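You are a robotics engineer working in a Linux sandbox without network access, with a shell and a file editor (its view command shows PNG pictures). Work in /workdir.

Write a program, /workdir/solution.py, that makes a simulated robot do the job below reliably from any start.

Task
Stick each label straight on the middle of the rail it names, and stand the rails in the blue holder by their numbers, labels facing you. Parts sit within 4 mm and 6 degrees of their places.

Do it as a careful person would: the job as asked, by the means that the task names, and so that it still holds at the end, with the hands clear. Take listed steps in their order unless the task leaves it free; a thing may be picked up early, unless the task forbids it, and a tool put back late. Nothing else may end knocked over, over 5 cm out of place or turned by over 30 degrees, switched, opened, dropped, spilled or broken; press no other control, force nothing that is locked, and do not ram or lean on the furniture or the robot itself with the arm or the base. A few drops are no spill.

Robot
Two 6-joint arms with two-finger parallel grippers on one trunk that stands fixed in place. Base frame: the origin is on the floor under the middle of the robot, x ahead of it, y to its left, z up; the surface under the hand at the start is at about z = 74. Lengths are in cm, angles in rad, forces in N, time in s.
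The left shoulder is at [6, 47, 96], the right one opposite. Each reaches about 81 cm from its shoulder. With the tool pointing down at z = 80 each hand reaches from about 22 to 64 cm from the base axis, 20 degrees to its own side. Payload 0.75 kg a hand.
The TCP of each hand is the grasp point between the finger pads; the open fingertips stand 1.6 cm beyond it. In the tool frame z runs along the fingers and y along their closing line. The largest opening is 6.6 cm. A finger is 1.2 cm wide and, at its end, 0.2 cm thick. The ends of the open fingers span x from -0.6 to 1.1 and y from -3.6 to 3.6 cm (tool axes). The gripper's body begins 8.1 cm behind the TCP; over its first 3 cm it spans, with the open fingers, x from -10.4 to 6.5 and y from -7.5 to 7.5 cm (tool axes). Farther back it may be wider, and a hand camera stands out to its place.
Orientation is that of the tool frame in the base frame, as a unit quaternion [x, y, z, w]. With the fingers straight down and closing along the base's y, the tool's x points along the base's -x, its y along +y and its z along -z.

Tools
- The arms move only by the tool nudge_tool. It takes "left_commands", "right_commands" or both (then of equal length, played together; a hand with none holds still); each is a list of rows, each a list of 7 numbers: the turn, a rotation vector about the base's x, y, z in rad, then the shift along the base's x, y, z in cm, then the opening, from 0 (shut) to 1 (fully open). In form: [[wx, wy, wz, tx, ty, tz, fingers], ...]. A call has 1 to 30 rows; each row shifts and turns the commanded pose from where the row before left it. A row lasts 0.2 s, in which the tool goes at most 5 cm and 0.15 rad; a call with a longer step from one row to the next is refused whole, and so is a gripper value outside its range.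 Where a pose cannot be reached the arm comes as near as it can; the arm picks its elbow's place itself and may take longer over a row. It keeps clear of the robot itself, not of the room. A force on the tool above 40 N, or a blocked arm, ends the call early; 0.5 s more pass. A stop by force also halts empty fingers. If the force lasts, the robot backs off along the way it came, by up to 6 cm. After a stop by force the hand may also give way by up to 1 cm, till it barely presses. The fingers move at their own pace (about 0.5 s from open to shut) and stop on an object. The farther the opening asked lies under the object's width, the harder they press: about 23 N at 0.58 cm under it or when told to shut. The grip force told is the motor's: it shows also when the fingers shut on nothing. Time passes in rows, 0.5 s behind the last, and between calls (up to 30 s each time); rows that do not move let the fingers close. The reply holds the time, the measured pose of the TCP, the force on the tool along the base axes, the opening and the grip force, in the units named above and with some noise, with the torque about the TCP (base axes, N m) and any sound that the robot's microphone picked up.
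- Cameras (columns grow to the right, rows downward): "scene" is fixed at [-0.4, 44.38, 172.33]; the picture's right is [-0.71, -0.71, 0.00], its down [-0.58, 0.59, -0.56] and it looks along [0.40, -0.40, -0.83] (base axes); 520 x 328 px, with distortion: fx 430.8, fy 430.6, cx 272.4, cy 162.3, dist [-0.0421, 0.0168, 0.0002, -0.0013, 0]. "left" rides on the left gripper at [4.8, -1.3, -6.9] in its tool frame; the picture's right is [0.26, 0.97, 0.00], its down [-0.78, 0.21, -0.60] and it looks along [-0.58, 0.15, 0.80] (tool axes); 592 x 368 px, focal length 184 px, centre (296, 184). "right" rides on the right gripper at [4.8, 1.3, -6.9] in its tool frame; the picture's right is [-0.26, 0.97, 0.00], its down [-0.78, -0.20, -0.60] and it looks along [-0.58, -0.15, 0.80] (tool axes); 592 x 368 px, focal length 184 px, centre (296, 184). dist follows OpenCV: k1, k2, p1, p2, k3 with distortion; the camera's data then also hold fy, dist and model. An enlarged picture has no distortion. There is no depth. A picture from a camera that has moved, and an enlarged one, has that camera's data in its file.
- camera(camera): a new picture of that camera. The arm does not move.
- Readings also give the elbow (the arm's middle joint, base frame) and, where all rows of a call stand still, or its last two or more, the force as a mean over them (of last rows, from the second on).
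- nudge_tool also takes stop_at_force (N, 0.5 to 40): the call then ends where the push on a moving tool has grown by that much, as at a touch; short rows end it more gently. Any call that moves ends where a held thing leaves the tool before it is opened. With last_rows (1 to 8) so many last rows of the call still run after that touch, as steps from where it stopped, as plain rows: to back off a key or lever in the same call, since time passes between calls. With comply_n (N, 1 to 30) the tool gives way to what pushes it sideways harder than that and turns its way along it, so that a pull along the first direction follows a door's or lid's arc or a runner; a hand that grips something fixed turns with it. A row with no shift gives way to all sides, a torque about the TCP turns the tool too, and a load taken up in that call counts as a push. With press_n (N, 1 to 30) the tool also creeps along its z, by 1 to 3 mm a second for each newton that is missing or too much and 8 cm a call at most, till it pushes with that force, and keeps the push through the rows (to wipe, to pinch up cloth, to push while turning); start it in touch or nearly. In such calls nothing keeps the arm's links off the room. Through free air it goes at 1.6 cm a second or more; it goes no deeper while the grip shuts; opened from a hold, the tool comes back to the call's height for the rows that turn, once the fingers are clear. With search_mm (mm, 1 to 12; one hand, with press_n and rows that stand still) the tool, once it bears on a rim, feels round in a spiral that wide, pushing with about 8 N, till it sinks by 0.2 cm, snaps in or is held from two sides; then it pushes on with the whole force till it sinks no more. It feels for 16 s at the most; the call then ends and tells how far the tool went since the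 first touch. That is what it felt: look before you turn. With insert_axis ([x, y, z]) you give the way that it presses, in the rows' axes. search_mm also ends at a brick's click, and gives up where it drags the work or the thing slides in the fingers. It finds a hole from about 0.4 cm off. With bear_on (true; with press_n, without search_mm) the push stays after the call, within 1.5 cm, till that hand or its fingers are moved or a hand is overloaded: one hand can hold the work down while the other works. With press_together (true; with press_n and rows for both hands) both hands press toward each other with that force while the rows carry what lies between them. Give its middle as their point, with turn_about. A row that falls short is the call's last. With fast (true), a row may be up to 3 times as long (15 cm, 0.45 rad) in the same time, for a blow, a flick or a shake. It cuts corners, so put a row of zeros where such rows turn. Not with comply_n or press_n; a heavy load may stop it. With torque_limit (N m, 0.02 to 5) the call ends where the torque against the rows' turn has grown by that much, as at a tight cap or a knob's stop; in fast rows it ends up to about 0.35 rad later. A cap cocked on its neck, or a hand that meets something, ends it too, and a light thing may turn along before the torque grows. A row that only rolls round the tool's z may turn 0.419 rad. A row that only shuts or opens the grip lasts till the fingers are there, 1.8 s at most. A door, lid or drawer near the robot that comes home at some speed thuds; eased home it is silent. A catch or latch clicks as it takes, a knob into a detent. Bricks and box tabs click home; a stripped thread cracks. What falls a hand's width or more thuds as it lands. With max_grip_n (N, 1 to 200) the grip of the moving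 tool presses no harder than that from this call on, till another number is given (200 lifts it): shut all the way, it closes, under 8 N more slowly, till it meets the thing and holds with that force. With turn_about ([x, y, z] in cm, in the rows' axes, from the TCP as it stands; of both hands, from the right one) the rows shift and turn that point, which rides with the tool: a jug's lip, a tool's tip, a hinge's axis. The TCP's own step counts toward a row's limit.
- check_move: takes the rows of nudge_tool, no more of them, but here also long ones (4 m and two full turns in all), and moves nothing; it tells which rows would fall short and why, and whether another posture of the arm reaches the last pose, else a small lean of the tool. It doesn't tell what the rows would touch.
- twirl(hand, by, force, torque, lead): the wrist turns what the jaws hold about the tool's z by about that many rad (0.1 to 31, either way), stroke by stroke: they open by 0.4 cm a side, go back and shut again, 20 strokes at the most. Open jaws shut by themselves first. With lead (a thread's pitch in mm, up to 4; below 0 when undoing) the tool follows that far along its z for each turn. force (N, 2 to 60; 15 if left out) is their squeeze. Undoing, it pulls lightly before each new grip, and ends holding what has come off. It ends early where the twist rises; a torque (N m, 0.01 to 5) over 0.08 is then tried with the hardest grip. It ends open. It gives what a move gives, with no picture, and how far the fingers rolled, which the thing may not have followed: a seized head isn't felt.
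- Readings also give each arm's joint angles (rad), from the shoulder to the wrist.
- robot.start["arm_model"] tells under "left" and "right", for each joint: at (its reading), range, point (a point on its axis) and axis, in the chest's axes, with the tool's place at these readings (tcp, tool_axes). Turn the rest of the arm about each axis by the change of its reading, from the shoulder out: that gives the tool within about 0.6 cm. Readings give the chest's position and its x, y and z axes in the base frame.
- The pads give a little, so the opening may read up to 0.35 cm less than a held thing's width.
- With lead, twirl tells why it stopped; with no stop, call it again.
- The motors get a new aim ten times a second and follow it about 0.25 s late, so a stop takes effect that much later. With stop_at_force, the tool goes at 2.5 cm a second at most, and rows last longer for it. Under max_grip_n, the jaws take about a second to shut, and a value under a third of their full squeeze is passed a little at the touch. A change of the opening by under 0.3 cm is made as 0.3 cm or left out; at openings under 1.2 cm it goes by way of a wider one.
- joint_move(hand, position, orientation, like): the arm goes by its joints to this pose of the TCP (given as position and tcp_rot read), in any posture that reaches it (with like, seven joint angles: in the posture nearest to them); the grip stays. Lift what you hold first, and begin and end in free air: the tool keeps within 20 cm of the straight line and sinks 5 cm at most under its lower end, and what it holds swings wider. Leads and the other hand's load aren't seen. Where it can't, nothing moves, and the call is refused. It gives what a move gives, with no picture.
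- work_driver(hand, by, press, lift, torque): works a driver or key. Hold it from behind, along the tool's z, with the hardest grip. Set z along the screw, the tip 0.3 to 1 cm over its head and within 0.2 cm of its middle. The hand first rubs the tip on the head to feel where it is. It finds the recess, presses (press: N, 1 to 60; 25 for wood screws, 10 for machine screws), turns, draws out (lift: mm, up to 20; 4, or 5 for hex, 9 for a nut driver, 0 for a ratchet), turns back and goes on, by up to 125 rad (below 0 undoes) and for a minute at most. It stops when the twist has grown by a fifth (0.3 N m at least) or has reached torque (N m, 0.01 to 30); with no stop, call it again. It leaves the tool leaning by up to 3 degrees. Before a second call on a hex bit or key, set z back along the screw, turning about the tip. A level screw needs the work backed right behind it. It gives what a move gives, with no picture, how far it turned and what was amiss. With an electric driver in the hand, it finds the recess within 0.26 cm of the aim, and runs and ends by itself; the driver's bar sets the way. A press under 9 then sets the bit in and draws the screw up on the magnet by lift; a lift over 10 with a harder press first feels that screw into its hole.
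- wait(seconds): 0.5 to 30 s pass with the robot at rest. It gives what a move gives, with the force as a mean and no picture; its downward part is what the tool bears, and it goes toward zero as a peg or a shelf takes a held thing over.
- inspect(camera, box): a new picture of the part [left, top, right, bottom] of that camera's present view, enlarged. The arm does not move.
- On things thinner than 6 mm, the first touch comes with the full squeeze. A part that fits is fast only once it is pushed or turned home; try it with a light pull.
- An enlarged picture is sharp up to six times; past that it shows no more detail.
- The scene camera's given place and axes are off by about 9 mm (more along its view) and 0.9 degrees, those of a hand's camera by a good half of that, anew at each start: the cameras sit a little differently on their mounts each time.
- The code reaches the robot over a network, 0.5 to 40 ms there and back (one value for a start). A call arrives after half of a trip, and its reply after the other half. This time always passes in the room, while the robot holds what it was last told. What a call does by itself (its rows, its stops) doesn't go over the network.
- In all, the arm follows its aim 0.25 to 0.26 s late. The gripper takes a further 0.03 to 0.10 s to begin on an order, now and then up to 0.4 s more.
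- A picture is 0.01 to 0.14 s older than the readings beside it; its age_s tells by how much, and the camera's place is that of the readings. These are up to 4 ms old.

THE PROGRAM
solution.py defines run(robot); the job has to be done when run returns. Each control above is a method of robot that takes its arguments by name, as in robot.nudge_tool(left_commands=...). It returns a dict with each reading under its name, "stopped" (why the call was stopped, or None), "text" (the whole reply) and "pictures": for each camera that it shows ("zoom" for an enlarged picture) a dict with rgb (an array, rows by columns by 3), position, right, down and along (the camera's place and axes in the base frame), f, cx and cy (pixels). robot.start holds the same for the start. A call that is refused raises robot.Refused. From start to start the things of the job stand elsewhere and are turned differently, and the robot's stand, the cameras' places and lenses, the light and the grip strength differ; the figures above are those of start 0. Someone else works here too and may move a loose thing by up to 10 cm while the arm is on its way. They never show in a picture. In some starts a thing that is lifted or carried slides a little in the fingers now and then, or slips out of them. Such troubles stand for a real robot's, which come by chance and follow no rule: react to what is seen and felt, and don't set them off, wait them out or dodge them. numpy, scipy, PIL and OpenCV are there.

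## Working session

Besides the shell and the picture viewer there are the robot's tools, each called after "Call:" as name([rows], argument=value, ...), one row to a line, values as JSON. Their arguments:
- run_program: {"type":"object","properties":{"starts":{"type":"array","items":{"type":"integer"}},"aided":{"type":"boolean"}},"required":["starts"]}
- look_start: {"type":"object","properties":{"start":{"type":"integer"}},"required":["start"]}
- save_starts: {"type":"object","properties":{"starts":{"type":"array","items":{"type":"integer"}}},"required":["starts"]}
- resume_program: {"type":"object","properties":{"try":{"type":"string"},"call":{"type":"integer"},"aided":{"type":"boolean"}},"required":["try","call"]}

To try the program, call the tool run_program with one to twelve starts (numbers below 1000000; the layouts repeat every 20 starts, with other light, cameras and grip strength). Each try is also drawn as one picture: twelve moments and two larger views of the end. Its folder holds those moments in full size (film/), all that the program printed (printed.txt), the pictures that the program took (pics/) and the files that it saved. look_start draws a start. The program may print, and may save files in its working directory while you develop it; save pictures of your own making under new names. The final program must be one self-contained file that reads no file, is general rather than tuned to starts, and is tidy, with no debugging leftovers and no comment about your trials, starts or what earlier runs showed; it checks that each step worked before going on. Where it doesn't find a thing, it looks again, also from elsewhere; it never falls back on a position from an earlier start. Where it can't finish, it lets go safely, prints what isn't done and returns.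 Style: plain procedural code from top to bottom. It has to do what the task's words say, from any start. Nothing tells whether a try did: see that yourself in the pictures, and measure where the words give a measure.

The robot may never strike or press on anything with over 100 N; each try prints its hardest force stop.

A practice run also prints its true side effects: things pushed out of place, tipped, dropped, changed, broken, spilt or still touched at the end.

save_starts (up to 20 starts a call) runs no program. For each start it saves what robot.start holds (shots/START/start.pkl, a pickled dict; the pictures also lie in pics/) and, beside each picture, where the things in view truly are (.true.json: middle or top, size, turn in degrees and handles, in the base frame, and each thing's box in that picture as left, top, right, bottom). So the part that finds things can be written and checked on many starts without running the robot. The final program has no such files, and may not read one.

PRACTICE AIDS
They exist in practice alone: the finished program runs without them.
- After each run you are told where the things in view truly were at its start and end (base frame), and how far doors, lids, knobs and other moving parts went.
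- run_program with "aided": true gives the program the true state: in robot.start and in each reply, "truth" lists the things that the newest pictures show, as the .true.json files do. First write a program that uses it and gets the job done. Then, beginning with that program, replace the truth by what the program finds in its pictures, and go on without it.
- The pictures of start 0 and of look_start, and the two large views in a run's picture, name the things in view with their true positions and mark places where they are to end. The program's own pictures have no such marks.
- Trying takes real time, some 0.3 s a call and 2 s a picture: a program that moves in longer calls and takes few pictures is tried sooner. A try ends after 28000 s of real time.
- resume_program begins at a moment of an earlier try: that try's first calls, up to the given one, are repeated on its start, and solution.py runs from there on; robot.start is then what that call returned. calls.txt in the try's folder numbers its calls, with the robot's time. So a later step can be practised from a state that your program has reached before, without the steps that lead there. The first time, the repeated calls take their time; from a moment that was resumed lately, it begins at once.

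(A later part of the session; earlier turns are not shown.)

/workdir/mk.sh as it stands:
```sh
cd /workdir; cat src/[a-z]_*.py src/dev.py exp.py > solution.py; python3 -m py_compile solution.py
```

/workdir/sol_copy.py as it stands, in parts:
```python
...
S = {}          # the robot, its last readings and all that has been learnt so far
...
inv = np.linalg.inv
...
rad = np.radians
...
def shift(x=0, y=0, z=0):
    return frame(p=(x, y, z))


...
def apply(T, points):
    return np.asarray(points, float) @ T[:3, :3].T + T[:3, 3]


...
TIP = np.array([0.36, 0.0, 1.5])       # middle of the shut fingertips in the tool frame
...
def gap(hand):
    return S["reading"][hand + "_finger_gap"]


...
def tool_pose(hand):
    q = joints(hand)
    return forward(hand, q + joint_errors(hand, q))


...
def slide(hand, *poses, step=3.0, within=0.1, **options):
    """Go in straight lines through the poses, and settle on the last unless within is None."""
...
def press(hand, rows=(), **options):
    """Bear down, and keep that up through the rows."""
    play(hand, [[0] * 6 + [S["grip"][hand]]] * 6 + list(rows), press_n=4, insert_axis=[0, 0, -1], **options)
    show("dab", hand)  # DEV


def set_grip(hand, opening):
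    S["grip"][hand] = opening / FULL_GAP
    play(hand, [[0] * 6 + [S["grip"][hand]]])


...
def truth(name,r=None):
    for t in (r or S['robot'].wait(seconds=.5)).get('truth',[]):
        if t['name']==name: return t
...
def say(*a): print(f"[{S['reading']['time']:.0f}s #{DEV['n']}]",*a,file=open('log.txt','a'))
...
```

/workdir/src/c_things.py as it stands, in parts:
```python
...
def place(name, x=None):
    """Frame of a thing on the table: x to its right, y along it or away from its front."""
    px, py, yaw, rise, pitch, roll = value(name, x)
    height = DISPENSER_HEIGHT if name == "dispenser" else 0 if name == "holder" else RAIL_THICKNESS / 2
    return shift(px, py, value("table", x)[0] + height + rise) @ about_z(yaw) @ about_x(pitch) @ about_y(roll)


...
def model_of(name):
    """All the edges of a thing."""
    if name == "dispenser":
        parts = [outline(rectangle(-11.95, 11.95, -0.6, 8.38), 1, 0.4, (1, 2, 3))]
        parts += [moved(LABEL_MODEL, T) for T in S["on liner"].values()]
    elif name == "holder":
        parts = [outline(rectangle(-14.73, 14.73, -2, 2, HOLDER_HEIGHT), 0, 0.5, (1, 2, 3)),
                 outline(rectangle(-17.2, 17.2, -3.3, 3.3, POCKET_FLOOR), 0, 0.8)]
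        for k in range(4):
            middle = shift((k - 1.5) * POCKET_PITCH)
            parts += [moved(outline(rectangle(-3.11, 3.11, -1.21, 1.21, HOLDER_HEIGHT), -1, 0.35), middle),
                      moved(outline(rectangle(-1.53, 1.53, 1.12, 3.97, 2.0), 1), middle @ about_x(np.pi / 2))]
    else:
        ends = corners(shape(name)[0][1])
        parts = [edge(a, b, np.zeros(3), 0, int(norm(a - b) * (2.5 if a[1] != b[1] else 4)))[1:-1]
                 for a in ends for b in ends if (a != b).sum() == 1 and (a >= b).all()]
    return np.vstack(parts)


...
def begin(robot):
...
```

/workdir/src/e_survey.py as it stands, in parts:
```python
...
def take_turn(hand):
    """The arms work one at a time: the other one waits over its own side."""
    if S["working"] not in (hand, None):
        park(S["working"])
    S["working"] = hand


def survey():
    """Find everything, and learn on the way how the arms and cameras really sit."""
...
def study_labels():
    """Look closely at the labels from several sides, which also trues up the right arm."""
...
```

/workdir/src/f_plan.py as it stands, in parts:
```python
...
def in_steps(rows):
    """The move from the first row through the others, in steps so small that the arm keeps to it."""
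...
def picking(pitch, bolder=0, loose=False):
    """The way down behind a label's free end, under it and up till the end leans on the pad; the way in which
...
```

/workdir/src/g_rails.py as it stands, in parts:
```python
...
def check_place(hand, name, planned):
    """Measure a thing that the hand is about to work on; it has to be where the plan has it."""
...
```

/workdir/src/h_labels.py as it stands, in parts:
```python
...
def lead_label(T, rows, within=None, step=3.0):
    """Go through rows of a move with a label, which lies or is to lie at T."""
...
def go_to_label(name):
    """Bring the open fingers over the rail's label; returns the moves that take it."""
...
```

```bash
cd /workdir && head -8 runs/188_start304/log.txt | cut -c1-220; awk '$1>60 && $1<100 && $4=="camera"' runs/188_start304/calls.txt; cat exp_job.py; cat exp_pk.py; grep -n "def begin" -A22 src/*.py | cut -d- -f3- | cut -c1-170
```

```text
[122s #23] [[1.2, 2.3, 0.3, 2.1], [0.1, 3.9, 2.3, 2.0], [1.8, 2.9, 3.4, 0.4], [2.6, 0.2, 2.5, 1.9]] [[-0.8, -1.6, -1.1, -0.0], [0.1, 0.2, -0.3, -2.4], [-2.5, -1.3, -0.6, 0.0], [-0.6, -1.0, -1.6, -0.3]] {'white': 2, 'grey
[122s #23] carry grey right [ 28. -12.]
[142s #24] check grey [-0.05  0.09  0.  ] True
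[145s #25] check grey [ 0.07 -0.07  0.  ] True
[151s #25] shut [ 25.19 -13.97  75.81] [0.4, -1.4, 4.3] gap 5.42 32.5  
[153s #26] slip [-0.   -0.04  0.09 -0.01  0.   -0.  ]
[166s #27] slip [-0.   -0.1   0.08  0.   -0.   -0.  ]
[170s #28] check grey [-0.07  0.04 -0.  ] True
61 121.5 s camera
66 141.8 s camera
71 144.8 s camera
81 153.1 s camera
86 166.3 s camera
91 170.1 s camera
99 183.8 s camera
job=run
def run(robot):
    try: job(robot)
    except Exception:
        import traceback; t=traceback.format_exc(); open('crash.txt','w').write(t); say('SETBACK CRASH',t.strip().split('\n')[-1]); dump(); raise SystemError('crash') from None
    dump()
PK={'157_start242':(29,'grey',65,163,165,[]),'148_start227':(30,'grey',65,165.1,200,[]),'148_start223':(202,'walnut',65,1070,1110,['grey','oak','white']),'148_start225':(65,'oak',65,360,395,['grey'])}
def setup(robot):
    global name,T,pitch,y0
    path=[p for p,c in PK.items() if c[3]<=robot.start['time']<=c[4]][0]; k,name,pitch=PK[path][:3]; done=PK[path][5]
    restore_at(robot,path.strip(),k,[n for n in RAIL_LENGTH if n not in done],[]); S['on liner']={n:label_slot(k) for n,k in (('white',0),('grey',1),('walnut',2),('oak',3)) if n not in done}; S['label in hand']=None
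    T=place('dispenser')@S['on liner'][name]; S['missed']={}
def tr(tag=''):
    t=truth(name+' rail label',S['reading']) or truth(name+' rail label'); tip=apply(inv(T)@tool_pose('right'),TIP-(0,gap('right')/2,0))
    print(tag,f"{100*(tip[1]+3):.0f},{100*tip[2]:.0f} g{gap('right'):.1f}"+(f"|{10*apply(inv(T),t['centre'])[1]:.0f},{10*(t['foot_top_z'][1]-81.6):.0f},{t['tilt']:.0f}" if t else ''),end=';')
    if DEV.get('zoom'):
        k=DEV['z']=DEV.get('z',0)+1; cv2.imwrite(f'z{k}.png',S['robot'].inspect(camera='right',box=[216,85,396,197])['pictures']['zoom']['rgb'][...,::-1])
def st():
    t=truth(name+' rail label',S['reading']) or truth(name+' rail label'); top=t['foot_top_z'][1]-81.6
    th=np.arcsin(np.clip(top/2,0,1)); return top,t['tilt'],apply(inv(T),t['centre'])[1]-(1-np.cos(th))
def ue(p,bend,hold): return 2*(1-np.cos(rad(bend)))-3+hold*np.cos(rad(p)),2*np.sin(rad(bend))-hold*np.sin(rad(p))
def at(n,g,p):
    global name,T
    name=n; set_grip("right",g); T=place('dispenser')@S['on liner'][name]
    lead_label(T,[(g,p,-3.5,4.5)]); lead_label(T,[(g,p,-3.5,.5)],.15); sight(look('right'),'dispenser'); T=place('dispenser')@S['on liner'][name]
def trial(steps,y0):
    out='.'
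    for k,f in enumerate(steps):
        f(); top,t,sh=st()
        if out=='.' and t>4: out=str(k)
        if top<.15 and sh-y0>.4: return 'P'+str(k)
    return out
def reset(g,p,deep):
    set_grip("right",g); lead_label(T,[(g,p,-3.8,-.3)],step=.6); lead_label(T,[(g,p,-3.5,1.2)]); lead_label(T,[(g,p,-3.5,.5-deep)],.15)
def current(p):
    w,_=picking(p); g=w[0][0]
    return g,-w[2][3],[lambda:lead_label(T,in_steps(w[1:3])),lambda:lead_label(T,w[3:4],step=.4),lambda:lead_label(T,w[4:5],step=.4),lambda:set_grip("right",1.6,GENTLE_GRIP)]
def series(variant,p,N,names=('grey','walnut','white','oak')):
    for n in names:
        g,deep,steps=variant(p); at(n,g,p); y0=st()[2]; s=''
        for k in range(N):
            reset(g,p,min(deep,.8)); r=trial(steps,y0); s+=r
            if 'P' in r or len(s.replace('.',''))>2: break
        set_grip("right",g); lead_label(T,[(g,p,-4.3,-.3)],step=.6); s+=f' {st()[2]-y0:.1f}'; lead_label(T,[(g,p,-4.3,4)]); print(variant.__name__,p,n,s)
def show_series(v,n,N,p=65,since=2):
    g,deep,steps=v(p); at(n,g,p); y0=st()[2]; print(v.__name__,n,round(y0,1))
    for k in range(N):
        reset(g,p,min(deep,.8)); bad=False
        for j,f in enumerate(steps):
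            f(); top,t,sh=st(); bad=t>6 or (top<.15 and abs(sh-y0)>.4)
            if j>=since or bad: tr()
            if bad: break
        print()
        if bad: break
        set_grip('right',g); lead_label(T,[(g,p,-2.6,.4)],step=.5)
    set_grip("right",g); lead_label(T,[(g,p,-4.3,.4)],step=.6); lead_label(T,[(g,p,-4.3,4)])
def strokes(w): return [lambda:lead_label(T,in_steps(w[1:3])),lambda:lead_label(T,w[3:4],step=.4),lambda:lead_label(T,w[4:5],step=.4)]
def pd(p,d,r=1.15): c,s=np.cos(rad(p)),np.sin(rad(p)); return -1-d*s-r*c,-d*c+r*s
def under(p,d=.85):
    w,_=picking(p); g=w[0][0]; steps=strokes(w)
    for o in np.arange(g-.8,.7,-.8).round(1):
        steps+=[lambda o=o:set_grip("right",o,GENTLE_GRIP),lambda o=o:lead_label(T,[(o,p,*pd(p,d+(.15 if o>1 else 0)))],step=.4)]
    return g,-w[2][3],steps+[lambda:set_grip("right",.5,GENTLE_GRIP)]
def dh():
    _,p,y,z=present_row(T); tip=apply(inv(T)@tool_pose('right'),TIP-(0,gap('right')/2,0)); c,s=np.cos(rad(p)),np.sin(rad(p)); u=-1-tip[1]
    d=u*s-tip[2]*c; return d,np.sqrt(max(4-d*d,0))-(u*c+tip[2]*s)
def rub(n,d,p=65,N=3):
    w,_=picking(p); g=w[0][0]; at(n,g,p); y0=st()[2]; print(n,d,end=': '); reset(g,p,.8)
    for f in strokes(w): f()
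    lead_label(T,[(g,p,*pd(p,d,1.5))],step=.4); bad=False
    for k in range(N):
        for r in [1.7,*np.arange(1.55,.45,-.15)]:
            lead_label(T,[(g,p,*pd(p,d,r))],step=.4); top,t,sh=st(); bad=t>6 or top<.15
            print('%.0f'%(100*dh()[1]),end=' ')
            if bad: tr('BAD'); break
        print('/',end=' ')
        if bad: break
    print(); lead_label(T,[(g,p,-4.3,.4)],step=.6); lead_label(T,[(g,p,-4.3,4)])
def cyc(n,plan,p=65,N=6):
    w,_=picking(p); g=w[0][0]; at(n,g,p); y0=st()[2]; print(n,round(y0,1),end=': '); reset(g,p,.8)
    for f in strokes(w): f()
    bad=False
    def chk(tag):
        top,t,sh=st()
        if t>6 or top<.15: tr('BAD '+tag); return True
    for g0,g1,d0,F in plan:
        for row in in_steps([present_row(T),(g0,p,*pd(p,d0,1.05))]):
            lead_label(T,[row])
            if bad:=chk('move'): break
        if bad: break
        print(f'[{g0}>{g1} F{F}]',end=' ')
        for k in range(N):
            set_grip('right',g1,F)
            if k==0: print('d%.2f h%.2f'%dh(),end=' ')
            if bad:=chk(f'close{k}'): break
            set_grip('right',g0,F)
            if bad:=chk(f'open{k}'): break
        if bad: break
    print(); set_grip('right',2.8) if bad else lead_label(T,in_steps([present_row(T),(2.8,p,*pd(p,1,1.05))])); lead_label(T,[(g,p,-4.3,.4)],step=.6); lead_label(T,[(g,p,-4.3,4)])
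def cage(p,lag,F,hold=.65):
    w,_=picking(p); g=w[0][0]; steps=strokes(w)+[lambda:set_grip('right',g,F)]
    steps+=[lambda o=o:lead_label(T,[(o,p,*ue(p,p-lag,hold))],step=.4) for o in np.arange(g-.4,.7,-.4).round(1)]
    return g,-w[2][3],steps
def bed(robot,variants,N):
    global name,T
    begin(robot); survey(); study_labels(); take_turn('right'); rng=np.random.default_rng(int(robot.start['right_position'][0]*100))
    for n,v in zip(list(S['on liner']),rng.permutation(4)):
        v=list(variants)[v%len(variants)]
        try: w,_=go_to_label(n)
        except Trouble: continue
        p=w[0][1]; name=n; check_place('right','dispenser',place('dispenser')); g,deep,steps=variants[v](p); at(n,g,p)
        if not truth(name+' rail label'): continue
        y0=st()[2]; bad=False
        for k in range(N):
            reset(g,p,deep); out=[]
            for j,f in enumerate(steps):
                f(); top,t,sh=st(); out.append('%.0f,%.0f'%tuple(100*np.array(dh()))+f'|{10*top:.0f}')
                bad='L' if t>6 else 'P' if top<.15 and abs(sh-y0)>.4 else 'M' if top<.15 and j>1 else ''
                if bad: break
            say('BED',v,p,n,bad or '.',j,gap('right'),t,round(sh-y0,1),*out)
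            if bad in('L','P'): break
        set_grip("right",g); lead_label(T,[(g,p,-4.3,.4)],step=.6); lead_label(T,[(g,p,-4.3,4)])
        if not truth(name+' rail label') or st()[0]>1: break
src/c_things.py:310:def begin(robot):
    S.clear()
    S.update({"robot": robot, "reading": robot.start, "x": np.zeros(0), "P": np.zeros((0, 0)),
              "on liner": {k: label_slot(k) for k in range(4)}, "label in hand": None, "working": None, "pushed": 0,
              "to clutter": np.where(GRID[..., 0] < 50, 50 - GRID[..., 0], 0)})
    S.update({key: set() for key in ("lost", "fallen", "tried", "held back", "pressed", "true")})
    S.update({key: {} for key in ("index", "grip", "lead", "mount", "where", "merit", "on rail", "missed", "table tones")})
    add_unknown("table", [74.0], [0.15])
    for hand in HANDS:
        S["grip"][hand], S["lead"][hand] = 1.0, np.zeros(6)
        S["mount"][hand] = inv(forward(hand, joints(hand))) @ camera_frame(robot.start["pictures"][hand])
        S["table tones"][hand] = np.array([4.7, 0.1, 0.1])
        add_unknown(hand, np.zeros(8), [0.008, 0.012, 0.012, 0.03, 0.025, 0.05, 0.004, 0.006])
        add_unknown(hand + " camera", np.zeros(6), [0.3, 0.3, 0.7, 0.008, 0.008, 0.008])
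```

```bash
cd /workdir && cat > exp_rp.py <<'EOF'
def lab(name,T0,c0):
    t=truth(name+' rail label',S['reading']) or truth(name+' rail label')
    if not t: return None
    return apply(inv(T0),t['centre'])-c0,t['foot_top_z'][1]-81.6,t['tilt']
def tip(T): return apply(inv(T)@tool_pose('right'),TIP-(0,gap('right')/2,0))
def dab(T,p,ys):
    set_grip('right',0)
    for y in ys:
        lead_label(T,[(0,p,y,z) for z in (1.5,.7,.3)]); press('right'); slide('right',shift(z=1.6)@tool_pose('right'),within=None)
def plank(p,R,most,hold):
    c,s,wide=np.cos(rad(p)),np.sin(rad(p)),max(0.08*(p-35),2.0); deep=min(0.56/(c/s+.2),wide*c-.13)
    u=lambda b,h:(R*(1-np.cos(rad(b)))-3+h*c,R*np.sin(rad(b))-h*s)
    w=[(-3.5,4.5),(-3.5,.5-deep),(max(deep*c/s-3.2,-2.92),-deep)]+[u(b,hold) for b in np.arange(6,most,7)]
    return [(wide,p,*q) for q in w]+[(o,p,*u(most,.9)) for o in np.arange(wide-.4,.7,-.4)]
VAR={'cur':lambda p:([],picking(p,0,True)[0]),'dabN':lambda p:([.2,2],picking(p,0,False)[0]),'dabL':lambda p:([.2,2],picking(p,0,True)[0]),'plank':lambda p:([],plank(p,4,36,.8))}
def bed(robot):
    begin(robot); survey(); study_labels(); take_turn('right'); rng=np.random.default_rng(int(robot.start['right_position'][0]*1000)+int(robot.start['pictures']['right']['rgb'].sum()))
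    for n,v in zip(list(S['on liner']),rng.permutation(4)):
        v=list(VAR)[v%len(VAR)]
        try: w,_=go_to_label(n)
        except Trouble: continue
        p,g=w[0][1],w[0][0]; check_place('right','dispenser',place('dispenser')); lead_label(place('dispenser')@S['on liner'][n],w[1:2],.15); check_place('right','dispenser',place('dispenser'))
        T0=place('dispenser')@S['on liner'][n]; l=lab(n,T0,0)
        if l is None: continue
        c0=l[0]; lead_label(T0,in_steps(w[1:3])); lead_label(T0,w[3:4],step=.4); z=rng.uniform(0,.4)
        for y in np.arange(.6,1.5,.15):
            lead_label(T0,[(g,p,y-3,z)],step=.4); l=lab(n,T0,c0)
            if l[2]>5 or l[1]<.2: break
        lead_label(T0,[(g,p,y-3+.1,z+.8),(g,p,y-3.2,2)]); 
        for k in range(3):
            l=lab(n,T0,c0); s=l[0][1]
            if s>2.2 or l[1]>.5: say('SKIP',n,l); break
            T=T0@shift(l[0][0],s); ys,w=VAR[v](p)
            if ys: dab(T,p,ys); set_grip('right',g); l2=lab(n,T0,c0); T=T0@shift(l2[0][0],l2[0][1]); say('dabbed',(l2[0]-l[0]).round(1),l[1:],l2[1:]); s=l2[0][1]
            lead_label(T,[(g,p,-3.5,1.5)]); lead_label(T,w[1:2],.15); lead_label(T,in_steps(w[1:3])); out=[]
            for row in w[3:]:
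                lead_label(T,[row],step=.4); l=lab(n,T0,c0); t=tip(T); out.append(f"{100*(t[1]+3):.0f},{100*t[2]:.0f}|{10*(l[0][1]-s):.0f},{10*l[1]:.0f},{l[2]:.0f}")
                if l[1]<.2 and t[2]>.4: break
            ok=l[1]>t[2]+.25 and l[1]>.6
            say('BED',v,p,n,k,f's={s:.1f}','OK' if ok else 'MISS',*out)
            set_grip('right',g); lead_label(T,[(g,p,-4.3,.4)],step=.6); lead_label(T,[(g,p,-4.3,2)])
        lead_label(T0,[(g,p,-4.3,4.5)])
def run(robot):
    try: bed(robot)
    except Exception:
        import traceback; say('CRASH',traceback.format_exc()[-400:])
    raise SystemError('bench')
EOF
cp exp_rp.py exp.py; bash mk.sh
```

```text
(no output)
```

Call:
run_program(starts=[304,324,305,325,318,338,317,312], aided=true)

```text
start 304: the program crashed; ended at 445 s after 424 calls; force stops 0; side effects: none; picture: runs/192_start304/film.png
truly, at the start (base frame, cm): walnut rail middle [30.3, 8.8, 74.9], turned -97.0 degrees; walnut rail label middle [30.9, -50.4, 81.6], turned -96.0 degrees; white rail middle [34.3, 30.3, 74.9], turned -111.0 degrees; white rail label middle [32.2, -38.5, 81.6], turned -96.0 degrees; oak rail middle [31.5, 18.7, 74.9], turned -83.0 degrees; oak rail label middle [30.2, -56.4, 81.6], turned -96.0 degrees; grey rail middle [25.9, -14.2, 74.9], turned -102.0 degrees; grey rail label middle [31.5, -44.4, 81.6], turned -96.0 degrees; labelling leaflet middle [66.7, -17.1, 87.3], turned -91.0 degrees; part label dispenser middle [35.3, -47.9, 77.7], turned -96.0 degrees
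truly, at the end (base frame, cm): walnut rail middle [30.3, 8.8, 74.9], turned -97.0 degrees; walnut rail label middle [31.6, -50.5, 81.5], turned -96.0 degrees; white rail middle [34.3, 30.3, 74.9], turned -111.0 degrees; white rail label middle [34.0, -38.5, 81.5], turned -97.0 degrees; oak rail middle [31.5, 18.7, 74.9], turned -83.0 degrees; oak rail label middle [30.2, -56.4, 81.5], turned -96.0 degrees; grey rail middle [25.9, -14.2, 74.9], turned -102.0 degrees; part label dispenser middle [35.3, -47.9, 77.7], turned -96.0 degrees
Traceback (most recent call last):
  File "solution.py", line 2246, in run
    raise SystemError('bench')
SystemError: bench

start 324: the program crashed; ended at 429 s after 327 calls; force stops 0; side effects: lb label walnut is still touched; picture: runs/192_start324/film.png
truly, at the start (base frame, cm): walnut rail middle [30.3, 8.8, 74.9], turned -97.0 degrees; walnut rail label middle [30.9, -50.4, 81.6], turned -96.0 degrees; white rail middle [34.3, 30.3, 74.9], turned -111.0 degrees; white rail label middle [32.2, -38.5, 81.6], turned -96.0 degrees; oak rail middle [31.5, 18.7, 74.9], turned -83.0 degrees; oak rail label middle [30.2, -56.4, 81.6], turned -96.0 degrees; grey rail middle [25.9, -14.2, 74.9], turned -102.0 degrees; grey rail label middle [31.5, -44.4, 81.6], turned -96.0 degrees; ribbon box middle [75.0, 29.0, 76.5], turned -100.0 degrees
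truly, at the end (base frame, cm): walnut rail middle [30.3, 8.8, 74.9], turned -97.0 degrees; walnut rail label middle [31.9, -48.1, 103.1], turned 3.0 degrees; white rail middle [34.3, 30.3, 74.9], turned -111.0 degrees; white rail label middle [32.2, -38.5, 81.5], turned -96.0 degrees; oak rail middle [31.5, 18.7, 74.9], turned -83.0 degrees; oak rail label middle [30.2, -56.4, 81.5], turned -96.0 degrees; grey rail middle [25.9, -14.2, 74.9], turned -102.0 degrees; grey rail label middle [33.5, -44.5, 81.5], turned -96.0 degrees; part label dispenser middle [35.3, -47.9, 77.7], turned -96.0 degrees
Traceback (most recent call last):
  File "solution.py", line 2246, in run
    raise SystemError('bench')
SystemError: bench

start 305: the program crashed; ended at 358 s after 331 calls; force stops 1, the hardest at 40 N; side effects: lb label oak is still touched; picture: runs/192_start305/film.png
truly, at the start (base frame, cm): walnut rail middle [29.4, 9.4, 74.9], turned -88.0 degrees; walnut rail label middle [29.8, -47.3, 81.6], turned -83.0 degrees; white rail middle [42.6, 31.5, 74.9], turned -116.0 degrees; white rail label middle [28.5, -35.3, 81.6], turned -83.0 degrees; oak rail middle [23.7, 17.0, 74.9], turned -91.0 degrees; oak rail label middle [30.5, -53.2, 81.6], turned -83.0 degrees; grey rail middle [26.9, -15.8, 74.9], turned -60.0 degrees; grey rail label middle [29.1, -41.3, 81.6], turned -83.0 degrees; labelling leaflet middle [65.6, -10.5, 87.3], turned -80.0 degrees; part label dispenser middle [33.6, -43.8, 77.7], turned -83.0 degrees
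truly, at the end (base frame, cm): walnut rail middle [29.4, 9.4, 74.9], turned -88.0 degrees; walnut rail label middle [29.8, -47.3, 81.5], turned -84.0 degrees; white rail middle [42.6, 31.5, 74.9], turned -116.0 degrees; white rail label middle [28.4, -35.3, 81.5], turned -84.0 degrees; oak rail middle [23.7, 17.0, 74.9], turned -91.0 degrees; oak rail label middle [27.3, -53.2, 84.6], turned -58.0 degrees; grey rail middle [26.9, -15.8, 74.9], turned -60.0 degrees; grey rail label middle [31.5, -41.0, 81.5], turned -83.0 degrees; part label dispenser middle [33.5, -43.8, 77.7], turned -84.0 degrees
Traceback (most recent call last):
  File "solution.py", line 2246, in run
    raise SystemError('bench')
SystemError: bench

start 325: the program crashed; ended at 428 s after 397 calls; force stops 0; side effects: lb label oak is still touched; picture: runs/192_start325/film.png
truly, at the start (base frame, cm): walnut rail middle [29.4, 9.4, 74.9], turned -88.0 degrees; walnut rail label middle [29.8, -47.3, 81.6], turned -83.0 degrees; white rail middle [42.6, 31.5, 74.9], turned -116.0 degrees; white rail label middle [28.5, -35.3, 81.6], turned -83.0 degrees; oak rail middle [23.7, 17.0, 74.9], turned -91.0 degrees; oak rail label middle [30.5, -53.2, 81.6], turned -83.0 degrees; grey rail middle [26.9, -15.8, 74.9], turned -60.0 degrees; grey rail label middle [29.1, -41.3, 81.6], turned -83.0 degrees; labelling leaflet middle [65.6, -10.5, 87.3], turned -80.0 degrees; part label dispenser middle [33.6, -43.8, 77.7], turned -83.0 degrees; ribbon box middle [75.0, 29.0, 76.5], turned -100.0 degrees
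truly, at the end (base frame, cm): walnut rail middle [29.4, 9.4, 74.9], turned -88.0 degrees; walnut rail label middle [29.9, -47.3, 81.5], turned -83.0 degrees; white rail middle [42.6, 31.5, 74.9], turned -116.0 degrees; white rail label middle [28.5, -35.3, 81.5], turned -83.0 degrees; oak rail middle [23.7, 17.0, 74.9], turned -91.0 degrees; oak rail label middle [27.3, -54.0, 84.0], turned -85.0 degrees; grey rail middle [26.9, -15.8, 74.9], turned -60.0 degrees; grey rail label middle [29.5, -41.4, 81.5], turned -84.0 degrees; part label dispenser middle [33.6, -43.8, 77.7], turned -83.0 degrees
Traceback (most recent call last):
  File "solution.py", line 2246, in run
    raise SystemError('bench')
SystemError: bench

start 318: the program crashed; ended at 420 s after 411 calls; force stops 0; side effects: none; picture: runs/192_start318/film.png
truly, at the start (base frame, cm): walnut rail middle [36.2, -4.8, 74.9], turned 113.0 degrees; walnut rail label middle [43.7, -56.1, 81.6], turned -97.0 degrees; white rail middle [47.0, 19.1, 74.9], turned -73.0 degrees; white rail label middle [45.2, -44.2, 81.6], turned -97.0 degrees; oak rail middle [37.7, 7.7, 74.9], turned -89.0 degrees; oak rail label middle [43.0, -62.0, 81.6], turned -97.0 degrees; grey rail middle [31.3, -24.4, 74.9], turned 103.0 degrees; grey rail label middle [44.5, -50.1, 81.6], turned -97.0 degrees; labelling leaflet middle [71.3, -15.7, 87.3], turned -99.0 degrees; part label dispenser middle [48.2, -53.6, 77.7], turned -97.0 degrees
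truly, at the end (base frame, cm): walnut rail middle [36.2, -4.8, 74.9], turned 113.0 degrees; walnut rail label middle [43.7, -56.1, 81.5], turned -97.0 degrees; white rail middle [47.0, 19.1, 74.9], turned -73.0 degrees; white rail label middle [45.2, -44.2, 81.5], turned -97.0 degrees; oak rail middle [37.7, 7.7, 74.9], turned -89.0 degrees; oak rail label middle [43.0, -62.1, 81.5], turned -97.0 degrees; grey rail middle [31.3, -24.4, 74.9], turned 103.0 degrees; grey rail label middle [40.1, -49.4, 74.0], turned -98.0 degrees; part label dispenser middle [48.2, -53.6, 77.7], turned -97.0 degrees; label roll box middle [78.0, -69.0, 77.5], turned -85.0 degrees
Traceback (most recent call last):
  File "solution.py", line 2246, in run
    raise SystemError('bench')
SystemError: bench

start 338: the program crashed; ended at 391 s after 242 calls; force stops 0; side effects: lb label white is still touched; lb label grey is still touched; picture: runs/192_start338/film.png
truly, at the start (base frame, cm): walnut rail middle [36.2, -4.8, 74.9], turned 113.0 degrees; walnut rail label middle [43.7, -56.1, 81.6], turned -97.0 degrees; white rail middle [47.0, 19.1, 74.9], turned -73.0 degrees; white rail label middle [45.2, -44.2, 81.6], turned -97.0 degrees; oak rail middle [37.7, 7.7, 74.9], turned -89.0 degrees; oak rail label middle [43.0, -62.0, 81.6], turned -97.0 degrees; grey rail middle [31.3, -24.4, 74.9], turned 103.0 degrees; grey rail label middle [44.5, -50.1, 81.6], turned -97.0 degrees; labelling leaflet middle [71.3, -15.7, 87.3], turned -99.0 degrees; part label dispenser middle [48.2, -53.6, 77.7], turned -97.0 degrees
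truly, at the end (base frame, cm): walnut rail middle [36.2, -4.8, 74.9], turned 113.0 degrees; walnut rail label middle [43.7, -56.1, 81.6], turned -97.0 degrees; white rail middle [47.0, 19.1, 74.9], turned -73.0 degrees; white rail label middle [31.0, -48.7, 103.6], turned 83.0 degrees; oak rail middle [37.7, 7.7, 74.9], turned -89.0 degrees; oak rail label middle [42.9, -62.1, 81.6], turned -97.0 degrees; grey rail middle [31.3, -24.4, 74.9], turned 103.0 degrees; grey rail label middle [31.0, -48.9, 102.3], turned 83.0 degrees; part label dispenser middle [48.1, -53.6, 77.7], turned -97.0 degrees
Traceback (most recent call last):
  File "solution.py", line 2246, in run
    raise SystemError('bench')
SystemError: bench

start 317: the program crashed; ended at 423 s after 405 calls; force stops 0; side effects: lb label oak is still touched; picture: runs/192_start317/film.png
truly, at the start (base frame, cm): walnut rail middle [44.0, -0.3, 74.9], turned -93.0 degrees; walnut rail label middle [43.4, -61.5, 81.6], turned -107.0 degrees; white rail middle [48.2, 25.1, 74.9], turned 67.0 degrees; white rail label middle [46.9, -50.1, 81.6], turned -107.0 degrees; oak rail middle [37.7, 7.9, 74.9], turned -87.0 degrees; oak rail label middle [41.6, -67.3, 81.6], turned -107.0 degrees; grey rail middle [34.4, -21.6, 74.9], turned 1.0 degrees; grey rail label middle [45.1, -55.8, 81.6], turned -107.0 degrees; labelling leaflet middle [68.9, -11.1, 87.3], turned -88.0 degrees
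truly, at the end (base frame, cm): walnut rail middle [44.0, -0.3, 74.9], turned -93.0 degrees; walnut rail label middle [43.4, -61.5, 81.5], turned -107.0 degrees; white rail middle [48.2, 25.1, 74.9], turned 67.0 degrees; white rail label middle [47.2, -50.1, 81.5], turned -107.0 degrees; oak rail middle [37.7, 7.9, 74.9], turned -87.0 degrees; oak rail label middle [38.2, -66.7, 84.1], turned -108.0 degrees; grey rail middle [34.4, -21.6, 74.9], turned 1.0 degrees; grey rail label middle [45.0, -55.8, 81.5], turned -107.0 degrees; part label dispenser middle [48.2, -59.9, 77.7], turned -107.0 degrees; label roll box middle [78.0, -69.0, 77.5], turned -85.0 degrees
Traceback (most recent call last):
  File "solution.py", line 2246, in run
    raise SystemError('bench')
SystemError: bench

start 312: the program crashed; ended at 334 s after 314 calls; force stops 0; side effects: none; picture: runs/192_start312/film.png
truly, at the start (base frame, cm): walnut rail middle [32.8, 8.7, 74.9], turned -90.0 degrees; walnut rail label middle [45.3, -49.6, 81.6], turned -104.0 degrees; white rail middle [33.0, 30.7, 74.9], turned -104.0 degrees; white rail label middle [48.3, -38.0, 81.6], turned -104.0 degrees; oak rail middle [40.4, 16.7, 74.9], turned -93.0 degrees; oak rail label middle [43.8, -55.4, 81.6], turned -104.0 degrees; grey rail middle [26.6, -9.1, 74.9], turned 176.0 degrees; grey rail label middle [46.8, -43.8, 81.6], turned -104.0 degrees; labelling leaflet middle [70.6, -9.2, 87.3], turned -107.0 degrees
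truly, at the end (base frame, cm): walnut rail middle [32.8, 8.7, 74.9], turned -90.0 degrees; walnut rail label middle [45.3, -49.6, 81.5], turned -104.0 degrees; white rail middle [33.0, 30.7, 74.9], turned -104.0 degrees; white rail label middle [47.3, -43.7, 81.7], turned -105.0 degrees; oak rail middle [40.4, 16.7, 74.9], turned -93.0 degrees; oak rail label middle [44.7, -55.6, 81.6], turned -104.0 degrees; grey rail middle [26.6, -9.1, 74.9], turned 176.0 degrees; part label dispenser middle [50.1, -47.8, 77.7], turned -104.0 degrees; label roll box middle [78.0, -59.0, 77.5], turned -85.0 degrees
Traceback (most recent call last):
  File "solution.py", line 2246, in run
    raise SystemError('bench')
SystemError: bench
```

```bash
cd /workdir; for d in runs/192_*; do echo ${d:14}; grep -h "BED\|SKIP\|dabbed\|CRASH" $d/log.txt | cut -d']' -f2- | awk '{ if ($1=="BED" && $6 ~ /s=-?0\.[012]/ && $7=="OK") print $1,$2,$3,$4,$5,$6,$7; else print }' | cut -c1-200; done
```

```text
304
 dabbed [0. 0. 0.] (0.0, 0) (0.0, 0)
BED dabN 70 white 0 s=0.0 OK
 dabbed [ 0.   0.  -0.2] (0.30000000000001137, 3) (0.0, 0)
BED dabN 70 white 1 s=0.2 OK
 dabbed [0. 0. 0.] (0.0, 0) (0.0, 0)
 BED dabN 70 white 2 s=0.2 MISS 42,15|1,9,10 67,61|2,15,12 91,79|3,17,8 97,49|5,14,14 102,76|6,16,16 99,58|5,15,15 103,72|6,16,16 98,67|16,0,0
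 dabbed [0. 0. 0.] (0.0, 0) (0.0, 0)
BED dabL 70 grey 0 s=0.0 OK
 dabbed [ 0.   0.  -0.1] (0.10000000000000853, 1) (0.0, 0)
BED dabL 70 grey 1 s=-0.1 OK
 dabbed [ 0.   0.  -0.1] (0.10000000000000853, 1) (0.0, 0)
BED dabL 70 grey 2 s=-0.0 OK
 BED cur 75 walnut 0 s=0.0 MISS 51,-24|1,10,30 70,16|2,12,39 82,43|6,9,9 83,52|7,8,8 92,54|7,8,8 77,56|7,3,2 78,52|7,3,2 65,40|7,3,2 75,55|7,3,2
 BED cur 75 walnut 1 s=0.7 OK 38,-34|1,6,19 54,4|2,10,31 68,32|1,14,16 72,55|2,16,19 52,39|1,14,16 76,61|2,17,20 82,53|3,16,16 85,52|3,16,14 82,53|3,13,5
 BED cur 75 walnut 2 s=0.8 OK 27,-38|1,4,0 70,18|2,12,0 78,43|3,13,0 78,49|2,15,18 73,49|2,15,18 58,35|2,14,16 75,53|2,16,19 75,56|2,16,19 72,42|1,15,9
 BED plank 70 oak 0 s=0.0 MISS 59,-18|1,8,0 48,12|1,8,0 65,74|2,12,0 72,112|3,14,0 105,157|5,17,0 103,151|5,17,0 123,159|6,18,0 124,155|6,18,0 113,155|5,17,0 113,151|5,17,0
 BED plank 70 oak 1 s=0.0 MISS 57,-19|1,8,0 48,16|1,8,0 51,60|2,11,0 76,108|3,14,0 99,143|4,17,0 123,162|6,18,0 114,153|5,18,0 109,147|5,18,0 103,150|5,17,0 100,150|5,17,0
 BED plank 70 oak 2 s=0.0 MISS 42,-31|0,5,0 53,22|1,9,0 46,64|1,10,0 67,112|3,14,0 97,156|4,17,0 120,159|6,18,0 120,158|5,18,0 102,152|5,17,0 94,142|4,16,0 86,141|4,16,0
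305
BED cur 70 white 0 s=0.0 OK
BED cur 70 white 1 s=0.0 OK
BED cur 70 white 2 s=0.0 OK
 dabbed [0. 0. 0.] (0.0, 0) (0.0, 0)
 BED dabN 70 grey 0 s=0.0 MISS 54,13|1,11,7 65,48|2,15,17 82,84|3,19,22 107,66|3,19,23 115,73|3,21,25 84,58|8,10,10 69,49|9,2,2 87,66|9,2,2
 dabbed [ 0.   0.  -0.2] (0.20000000000000284, 2) (0.0, 0)
 BED dabN 70 grey 1 s=0.9 MISS 48,-1|1,11,13 52,52|1,15,17 77,80|2,19,23 90,64|2,19,22 101,61|15,0,0
 SKIP grey (array([-0.019,  2.419, -0.1  ]), 0.0, 0)
BED plank 70 walnut 0 s=0.0 OK
 BED plank 70 walnut 1 s=0.0 MISS 28,-42|1,3,0 29,12|1,8,0 53,60|3,12,0 79,107|4,15,0 104,158|6,18,0 99,145|5,17,0 131,173|7,19,0 110,158|6,18,0 108,150|6,18,0 111,160|6,18,0
BED plank 70 walnut 2 s=0.0 OK
 dabbed [0. 0. 0.] (0.0, 1) (0.0, 0)
BED dabL 65 oak 0 s=0.1 OK
 SKIP oak (array([-0.457, -2.161,  1.5  ]), 3.200000000000003, 32)
312
 BED plank 65 white 0 s=0.0 MISS 40,-42|0,4,0 46,5|1,8,0 77,70|2,14,0 76,118|3,15,0 106,174|0,0,0
BED plank 65 white 1 s=0.0 OK
 SKIP white (array([-0.057, -2.183,  1.4  ]), 2.8000000000000114, 28)
 SKIP grey (array([-0.06 ,  1.018,  0.8  ]), 1.6000000000000085, 15)
 dabbed [0. 0. 0.] (0.0, 0) (0.0, 0)
BED dabN 70 walnut 0 s=0.0 OK
 dabbed [0. 0. 0.] (0.0, 0) (0.0, 0)
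BED dabN 70 walnut 1 s=0.0 OK
 dabbed [0. 0. 0.] (0.0, 0) (0.0, 0)
BED dabN 70 walnut 2 s=0.0 OK
BED cur 70 oak 0 s=0.0 OK
 BED cur 70 oak 1 s=0.0 MISS 23,-50|0,2,0 85,31|3,13,0 83,38|6,11,11 121,60|9,0,0
 BED cur 70 oak 2 s=0.9 OK 57,-30|1,9,27 74,22|1,14,16 106,45|3,17,13 116,63|3,19,14 78,42|0,15,2 76,52|2,18,17 86,47|2,16,14 93,68|2,18,15
317
 dabbed [0. 0. 0.] (0.0, 0) (0.0, 0)
BED dabN 65 white 0 s=0.0 OK
 dabbed [0. 0. 0.] (0.0, 1) (0.0, 0)
BED dabN 65 white 1 s=0.2 OK
 dabbed [0. 0. 0.] (0.0, 0) (0.0, 0)
BED dabN 65 white 2 s=0.2 OK
 dabbed [0. 0. 0.] (0.0, 0) (0.0, 0)
BED dabL 70 grey 0 s=0.0 OK
 dabbed [0. 0. 0.] (0.0, 0) (0.0, 0)
BED dabL 70 grey 1 s=0.0 OK
 dabbed [ 0.   0.  -0.1] (0.10000000000000853, 1) (0.0, 0)
BED dabL 70 grey 2 s=-0.2 OK
BED cur 70 walnut 0 s=0.1 OK
BED cur 70 walnut 1 s=0.1 OK
BED cur 70 walnut 2 s=0.1 OK
 BED plank 65 oak 0 s=1.1 OK 37,-37|0,5,15 56,17|1,10,11 69,70|1,15,17 89,116|2,19,23 108,153|4,23,28 132,167|4,24,30 125,160|4,24,30 113,154|4,23,29 116,156|4,23,29
 BED plank 65 oak 1 s=1.1 OK 50,-25|1,6,18 54,24|1,9,11 79,68|2,15,8 103,126|3,20,20 123,165|6,24,24 154,176|9,25,26 110,153|5,23,23 118,157|6,23,23 105,142|4,22,21
 SKIP oak (array([-0.155, -0.881,  1.4  ]), 2.8000000000000114, 28)
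318
 dabbed [0. 0. 0.] (0.0, 0) (0.0, 0)
BED dabN 70 white 0 s=0.0 OK
 dabbed [0. 0. 0.] (0.0, 0) (0.0, 0)
BED dabN 70 white 1 s=0.0 OK
 dabbed [0. 0. 0.] (0.0, 0) (0.0, 0)
BED dabN 70 white 2 s=0.0 OK
BED cur 70 grey 0 s=0.0 OK
 BED cur 70 grey 1 s=-0.9 OK 45,-26|0,8,8 71,6|1,12,12 85,35|1,16,15 73,50|0,17,17 65,36|-1,15,15 84,59|1,17,17 73,39|0,16,14 88,60|-1,18,12
 BED cur 70 grey 2 s=-1.3 MISS 38,-40|1,4,14 48,6|4,3,8 81,40|-32,-75,180
 BED plank 70 walnut 0 s=0.0 MISS 26,-55|0,0,0 47,22|1,9,0 59,77|2,12,0 72,112|3,15,0 94,161|4,17,0 115,169|5,18,0 138,177|6,19,0 91,145|4,16,0 109,152|5,17,0 89,146|4,16,0
 BED plank 70 walnut 1 s=0.0 MISS 36,-41|0,4,0 57,20|1,10,0 53,60|1,11,0 87,108|3,15,0 100,149|4,17,0 100,153|5,17,0 129,166|6,18,0 124,165|5,18,0 88,149|4,17,0 98,146|4,17,0
BED plank 70 walnut 2 s=0.0 OK
 dabbed [0. 0. 0.] (0.0, 0) (0.0, 0)
BED dabL 65 oak 0 s=0.0 OK
 dabbed [0. 0. 0.] (0.0, 0) (0.0, 0)
BED dabL 65 oak 1 s=0.0 OK
 dabbed [0. 0. 0.] (0.0, 2) (0.0, 0)
BED dabL 65 oak 2 s=0.0 OK
324
BED plank 70 white 0 s=0.0 OK
 BED plank 70 white 1 s=0.0 MISS 31,-34|0,3,0 59,15|1,10,0 58,71|2,12,0 78,119|3,15,0 106,159|5,17,0 110,145|5,17,0 122,166|6,18,0 111,151|5,18,0 112,156|5,17,0 87,139|4,16,0
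 BED plank 70 white 2 s=0.0 MISS 28,-28|0,4,0 51,31|1,9,0 63,79|2,12,0 72,133|3,15,0 92,141|4,16,0 103,151|5,17,0 119,159|5,18,0 95,138|4,16,0 109,165|5,18,0 91,148|4,16,0
 dabbed [0.  0.  0.1] (0.0, 0) (0.0, 0)
 BED dabN 75 grey 0 s=0.1 MISS 38,6|1,9,0 62,51|2,13,0 77,86|3,15,0 85,58|2,18,21 101,70|3,20,25 78,51|4,14,14 85,68|6,14,14 86,56|16,2,2 99,77|16,2,2
 dabbed [ 0.   0.  -0.2] (0.20000000000000284, 2) (0.0, 0)
 BED dabN 75 grey 1 s=1.7 OK 33,6|1,9,0 64,53|2,13,0 70,72|3,14,0 77,63|3,14,0 79,55|3,15,0 108,77|4,16,0 89,66|3,15,0 77,53|2,17,19 96,79|3,20,20
 dabbed [0. 0. 0.] (0.0, 0) (0.0, 0)
 BED dabN 75 grey 2 s=1.7 OK 26,-2|1,7,0 58,45|3,12,0 87,82|4,15,0 97,45|4,18,20 102,63|4,18,22 78,53|3,15,18 75,59|3,16,15 88,60|4,16,14 91,66|3,16,12
 SKIP walnut (array([0.087, 0.112, 1.9  ]), 3.700000000000003, 38)
 CRASH 
325
BED cur 70 white 0 s=0.0 OK
BED cur 70 white 1 s=0.0 OK
BED cur 70 white 2 s=0.0 OK
 dabbed [-0.  -0.1  0. ] (0.0, 0) (0.0, 0)
BED dabL 70 grey 0 s=0.0 OK
 dabbed [0. 0. 0.] (0.0, 0) (0.0, 0)
 BED dabL 70 grey 1 s=0.3 OK 42,-11|1,8,7 69,22|2,13,13 87,48|3,15,15 85,46|3,15,15 89,61|3,16,16 87,46|3,15,15 88,54|3,16,15 84,57|3,16,12
 dabbed [ 0.   0.  -0.2] (0.20000000000000284, 2) (0.0, 0)
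 BED dabL 70 grey 2 s=0.4 OK 50,-26|1,7,0 61,6|2,10,0 76,44|3,13,0 89,50|3,14,0 95,65|3,15,0 85,50|3,13,0 91,53|3,14,0 78,59|3,13,0
 dabbed [0. 0. 0.] (0.0, 0) (0.0, 0)
BED dabN 70 walnut 0 s=0.0 OK
 dabbed [0. 0. 0.] (0.0, 0) (0.0, 0)
BED dabN 70 walnut 1 s=0.1 OK
 dabbed [0. 0. 0.] (0.0, 0) (0.0, 0)
BED dabN 70 walnut 2 s=0.1 OK
 BED plank 65 oak 0 s=1.0 OK 26,-42|0,1,1 33,20|1,8,9 65,70|2,15,17 91,119|3,19,23 105,165|4,23,28 132,166|5,25,31 120,170|4,24,30 115,141|4,22,27 107,153|4,23,28
 BED plank 65 oak 1 s=1.0 OK 47,-27|0,6,6 33,22|1,8,9 60,68|2,13,6 73,110|2,17,14 106,158|6,22,22 129,169|8,23,23 117,155|7,21,21 116,153|7,21,21 119,159|7,22,22
 SKIP oak (array([ 0.29 , -0.941,  1.3  ]), 2.6000000000000085, 26)
338
 dabbed [0. 0. 0.] (0.0, 0) (0.0, 0)
BED dabN 70 white 0 s=0.0 OK
 dabbed [0. 0. 0.] (0.0, 0) (0.0, 0)
BED dabN 70 white 1 s=0.0 OK
 SKIP white (array([-0.146, -2.545,  1.5  ]), 3.1000000000000085, 31)
 SKIP grey (array([-0.369, -0.253,  1.5  ]), 2.9000000000000057, 29)
 CRASH 
```

```bash
cd /workdir && python3 - <<'EOF'
s=open('exp_rp.py').read()
a=s.index("        c0=l[0]; lead_label(T0,in_steps"); b=s.index("        for k in range(3):")
s=s[:a]+"""        c0=l[0]; set_grip('right',0); goal=rng.uniform(.6,1.4)
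        for q in (78,82,74):
            lead_label(T0,[(0,q,-3.8,1),(0,q,-3.7,-.5)]); lead_label(T0,[(0,q,goal-3.2,-.5)],step=.5); lead_label(T0,[(0,q,-4,-.5),(0,q,-4,1)]); l=lab(n,T0,c0); say('slid',q,l[0].round(1),l[1:])
            if l[0][1]>.3: break
        set_grip('right',g)
"""+s[b:]
s=s.replace("for k in range(3):","for k in range(4):").replace("if s>2.2 or l[1]>.5:","if s>2.2 or s<.25 or l[1]>.5:")
a=s.index("VAR={"); b=s.index("def bed")
s=s[:a]+"VAR={'cur':lambda p:([],picking(p,0,True)[0]),'plank':lambda p:([],plank(p,4,34,.8))}\n"+s[b:]
s=s.replace("np.arange(6,most,7)","np.linspace(7,most-1,4)")
s=s.replace("""            set_grip('right',g); lead_label(T,[(g,p,-4.3,.4)],step=.6);""","""            lead_label(T,[(g,p,*w[-1][2:])],step=.6); lead_label(T,[(g,p,-2.6,-.2),(g,p,-4.3,-.6)],step=.6);""")
s=s.replace("    raise SystemError('bench')\n","    raise SystemExit(1)\n")
open('exp_rp.py','w').write(s)
EOF
cp exp_rp.py exp.py; bash mk.sh
```

```text
(no output)
```

Call:
run_program(starts=[304,305,318], aided=true)

```text
start 304: the program crashed; ended at 362 s after 224 calls; force stops 0; side effects: lb label grey is still touched; lb label walnut is still touched; picture: runs/193_start304/film.png
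truly, at the start (base frame, cm): walnut rail middle [30.3, 8.8, 74.9], turned -97.0 degrees; walnut rail label middle [30.9, -50.4, 81.6], turned -96.0 degrees; white rail middle [34.3, 30.3, 74.9], turned -111.0 degrees; white rail label middle [32.2, -38.5, 81.6], turned -96.0 degrees; oak rail middle [31.5, 18.7, 74.9], turned -83.0 degrees; oak rail label middle [30.2, -56.4, 81.6], turned -96.0 degrees; grey rail middle [25.9, -14.2, 74.9], turned -102.0 degrees; grey rail label middle [31.5, -44.4, 81.6], turned -96.0 degrees; labelling leaflet middle [66.7, -17.1, 87.3], turned -91.0 degrees; part label dispenser middle [35.3, -47.9, 77.7], turned -96.0 degrees
truly, at the end (base frame, cm): walnut rail middle [30.3, 8.8, 74.9], turned -97.0 degrees; walnut rail label middle [31.5, -48.2, 101.8], turned -5.0 degrees; white rail middle [34.3, 30.3, 74.9], turned -111.0 degrees; white rail label middle [32.2, -38.5, 81.5], turned -97.0 degrees; oak rail middle [31.5, 18.7, 74.9], turned -83.0 degrees; oak rail label middle [30.2, -56.4, 81.5], turned -96.0 degrees; grey rail middle [25.9, -14.2, 74.9], turned -102.0 degrees; grey rail label middle [31.9, -47.9, 101.6], turned 0.0 degrees; part label dispenser middle [35.3, -47.9, 77.7], turned -96.0 degrees

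start 305: the program crashed; ended at 214 s after 174 calls; force stops 0; side effects: none; picture: runs/193_start305/film.png
truly, at the start (base frame, cm): walnut rail middle [29.4, 9.4, 74.9], turned -88.0 degrees; walnut rail label middle [29.8, -47.3, 81.6], turned -83.0 degrees; white rail middle [42.6, 31.5, 74.9], turned -116.0 degrees; white rail label middle [28.5, -35.3, 81.6], turned -83.0 degrees; oak rail middle [23.7, 17.0, 74.9], turned -91.0 degrees; oak rail label middle [30.5, -53.2, 81.6], turned -83.0 degrees; grey rail middle [26.9, -15.8, 74.9], turned -60.0 degrees; grey rail label middle [29.1, -41.3, 81.6], turned -83.0 degrees; labelling leaflet middle [65.6, -10.5, 87.3], turned -80.0 degrees; part label dispenser middle [33.6, -43.8, 77.7], turned -83.0 degrees
truly, at the end (base frame, cm): walnut rail middle [29.4, 9.4, 74.9], turned -88.0 degrees; walnut rail label middle [29.9, -47.3, 81.5], turned -83.0 degrees; white rail middle [42.6, 31.5, 74.9], turned -116.0 degrees; white rail label middle [28.5, -35.3, 81.5], turned -83.0 degrees; oak rail middle [23.7, 17.0, 74.9], turned -91.0 degrees; oak rail label middle [30.6, -53.2, 81.5], turned -83.0 degrees; grey rail middle [26.9, -15.8, 74.9], turned -60.0 degrees; grey rail label middle [29.2, -41.3, 81.5], turned -83.0 degrees; part label dispenser middle [33.6, -43.8, 77.7], turned -83.0 degrees

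start 318: the program crashed; ended at 207 s after 174 calls; force stops 0; side effects: none; picture: runs/193_start318/film.png
truly, at the start (base frame, cm): walnut rail middle [36.2, -4.8, 74.9], turned 113.0 degrees; walnut rail label middle [43.7, -56.1, 81.6], turned -97.0 degrees; white rail middle [47.0, 19.1, 74.9], turned -73.0 degrees; white rail label middle [45.2, -44.2, 81.6], turned -97.0 degrees; oak rail middle [37.7, 7.7, 74.9], turned -89.0 degrees; oak rail label middle [43.0, -62.0, 81.6], turned -97.0 degrees; grey rail middle [31.3, -24.4, 74.9], turned 103.0 degrees; grey rail label middle [44.5, -50.1, 81.6], turned -97.0 degrees; labelling leaflet middle [71.3, -15.7, 87.3], turned -99.0 degrees; part label dispenser middle [48.2, -53.6, 77.7], turned -97.0 degrees
truly, at the end (base frame, cm): walnut rail middle [36.2, -4.8, 74.9], turned 113.0 degrees; walnut rail label middle [43.8, -56.1, 81.5], turned -97.0 degrees; white rail middle [47.0, 19.1, 74.9], turned -73.0 degrees; white rail label middle [45.2, -44.2, 81.5], turned -97.0 degrees; oak rail middle [37.7, 7.7, 74.9], turned -89.0 degrees; oak rail label middle [38.8, -65.6, 74.0], turned 128.0 degrees; grey rail middle [31.3, -24.4, 74.9], turned 103.0 degrees; grey rail label middle [44.5, -50.2, 81.5], turned -97.0 degrees; part label dispenser middle [48.2, -53.6, 77.7], turned -97.0 degrees; label roll box middle [78.0, -69.0, 77.5], turned -85.0 degrees
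```

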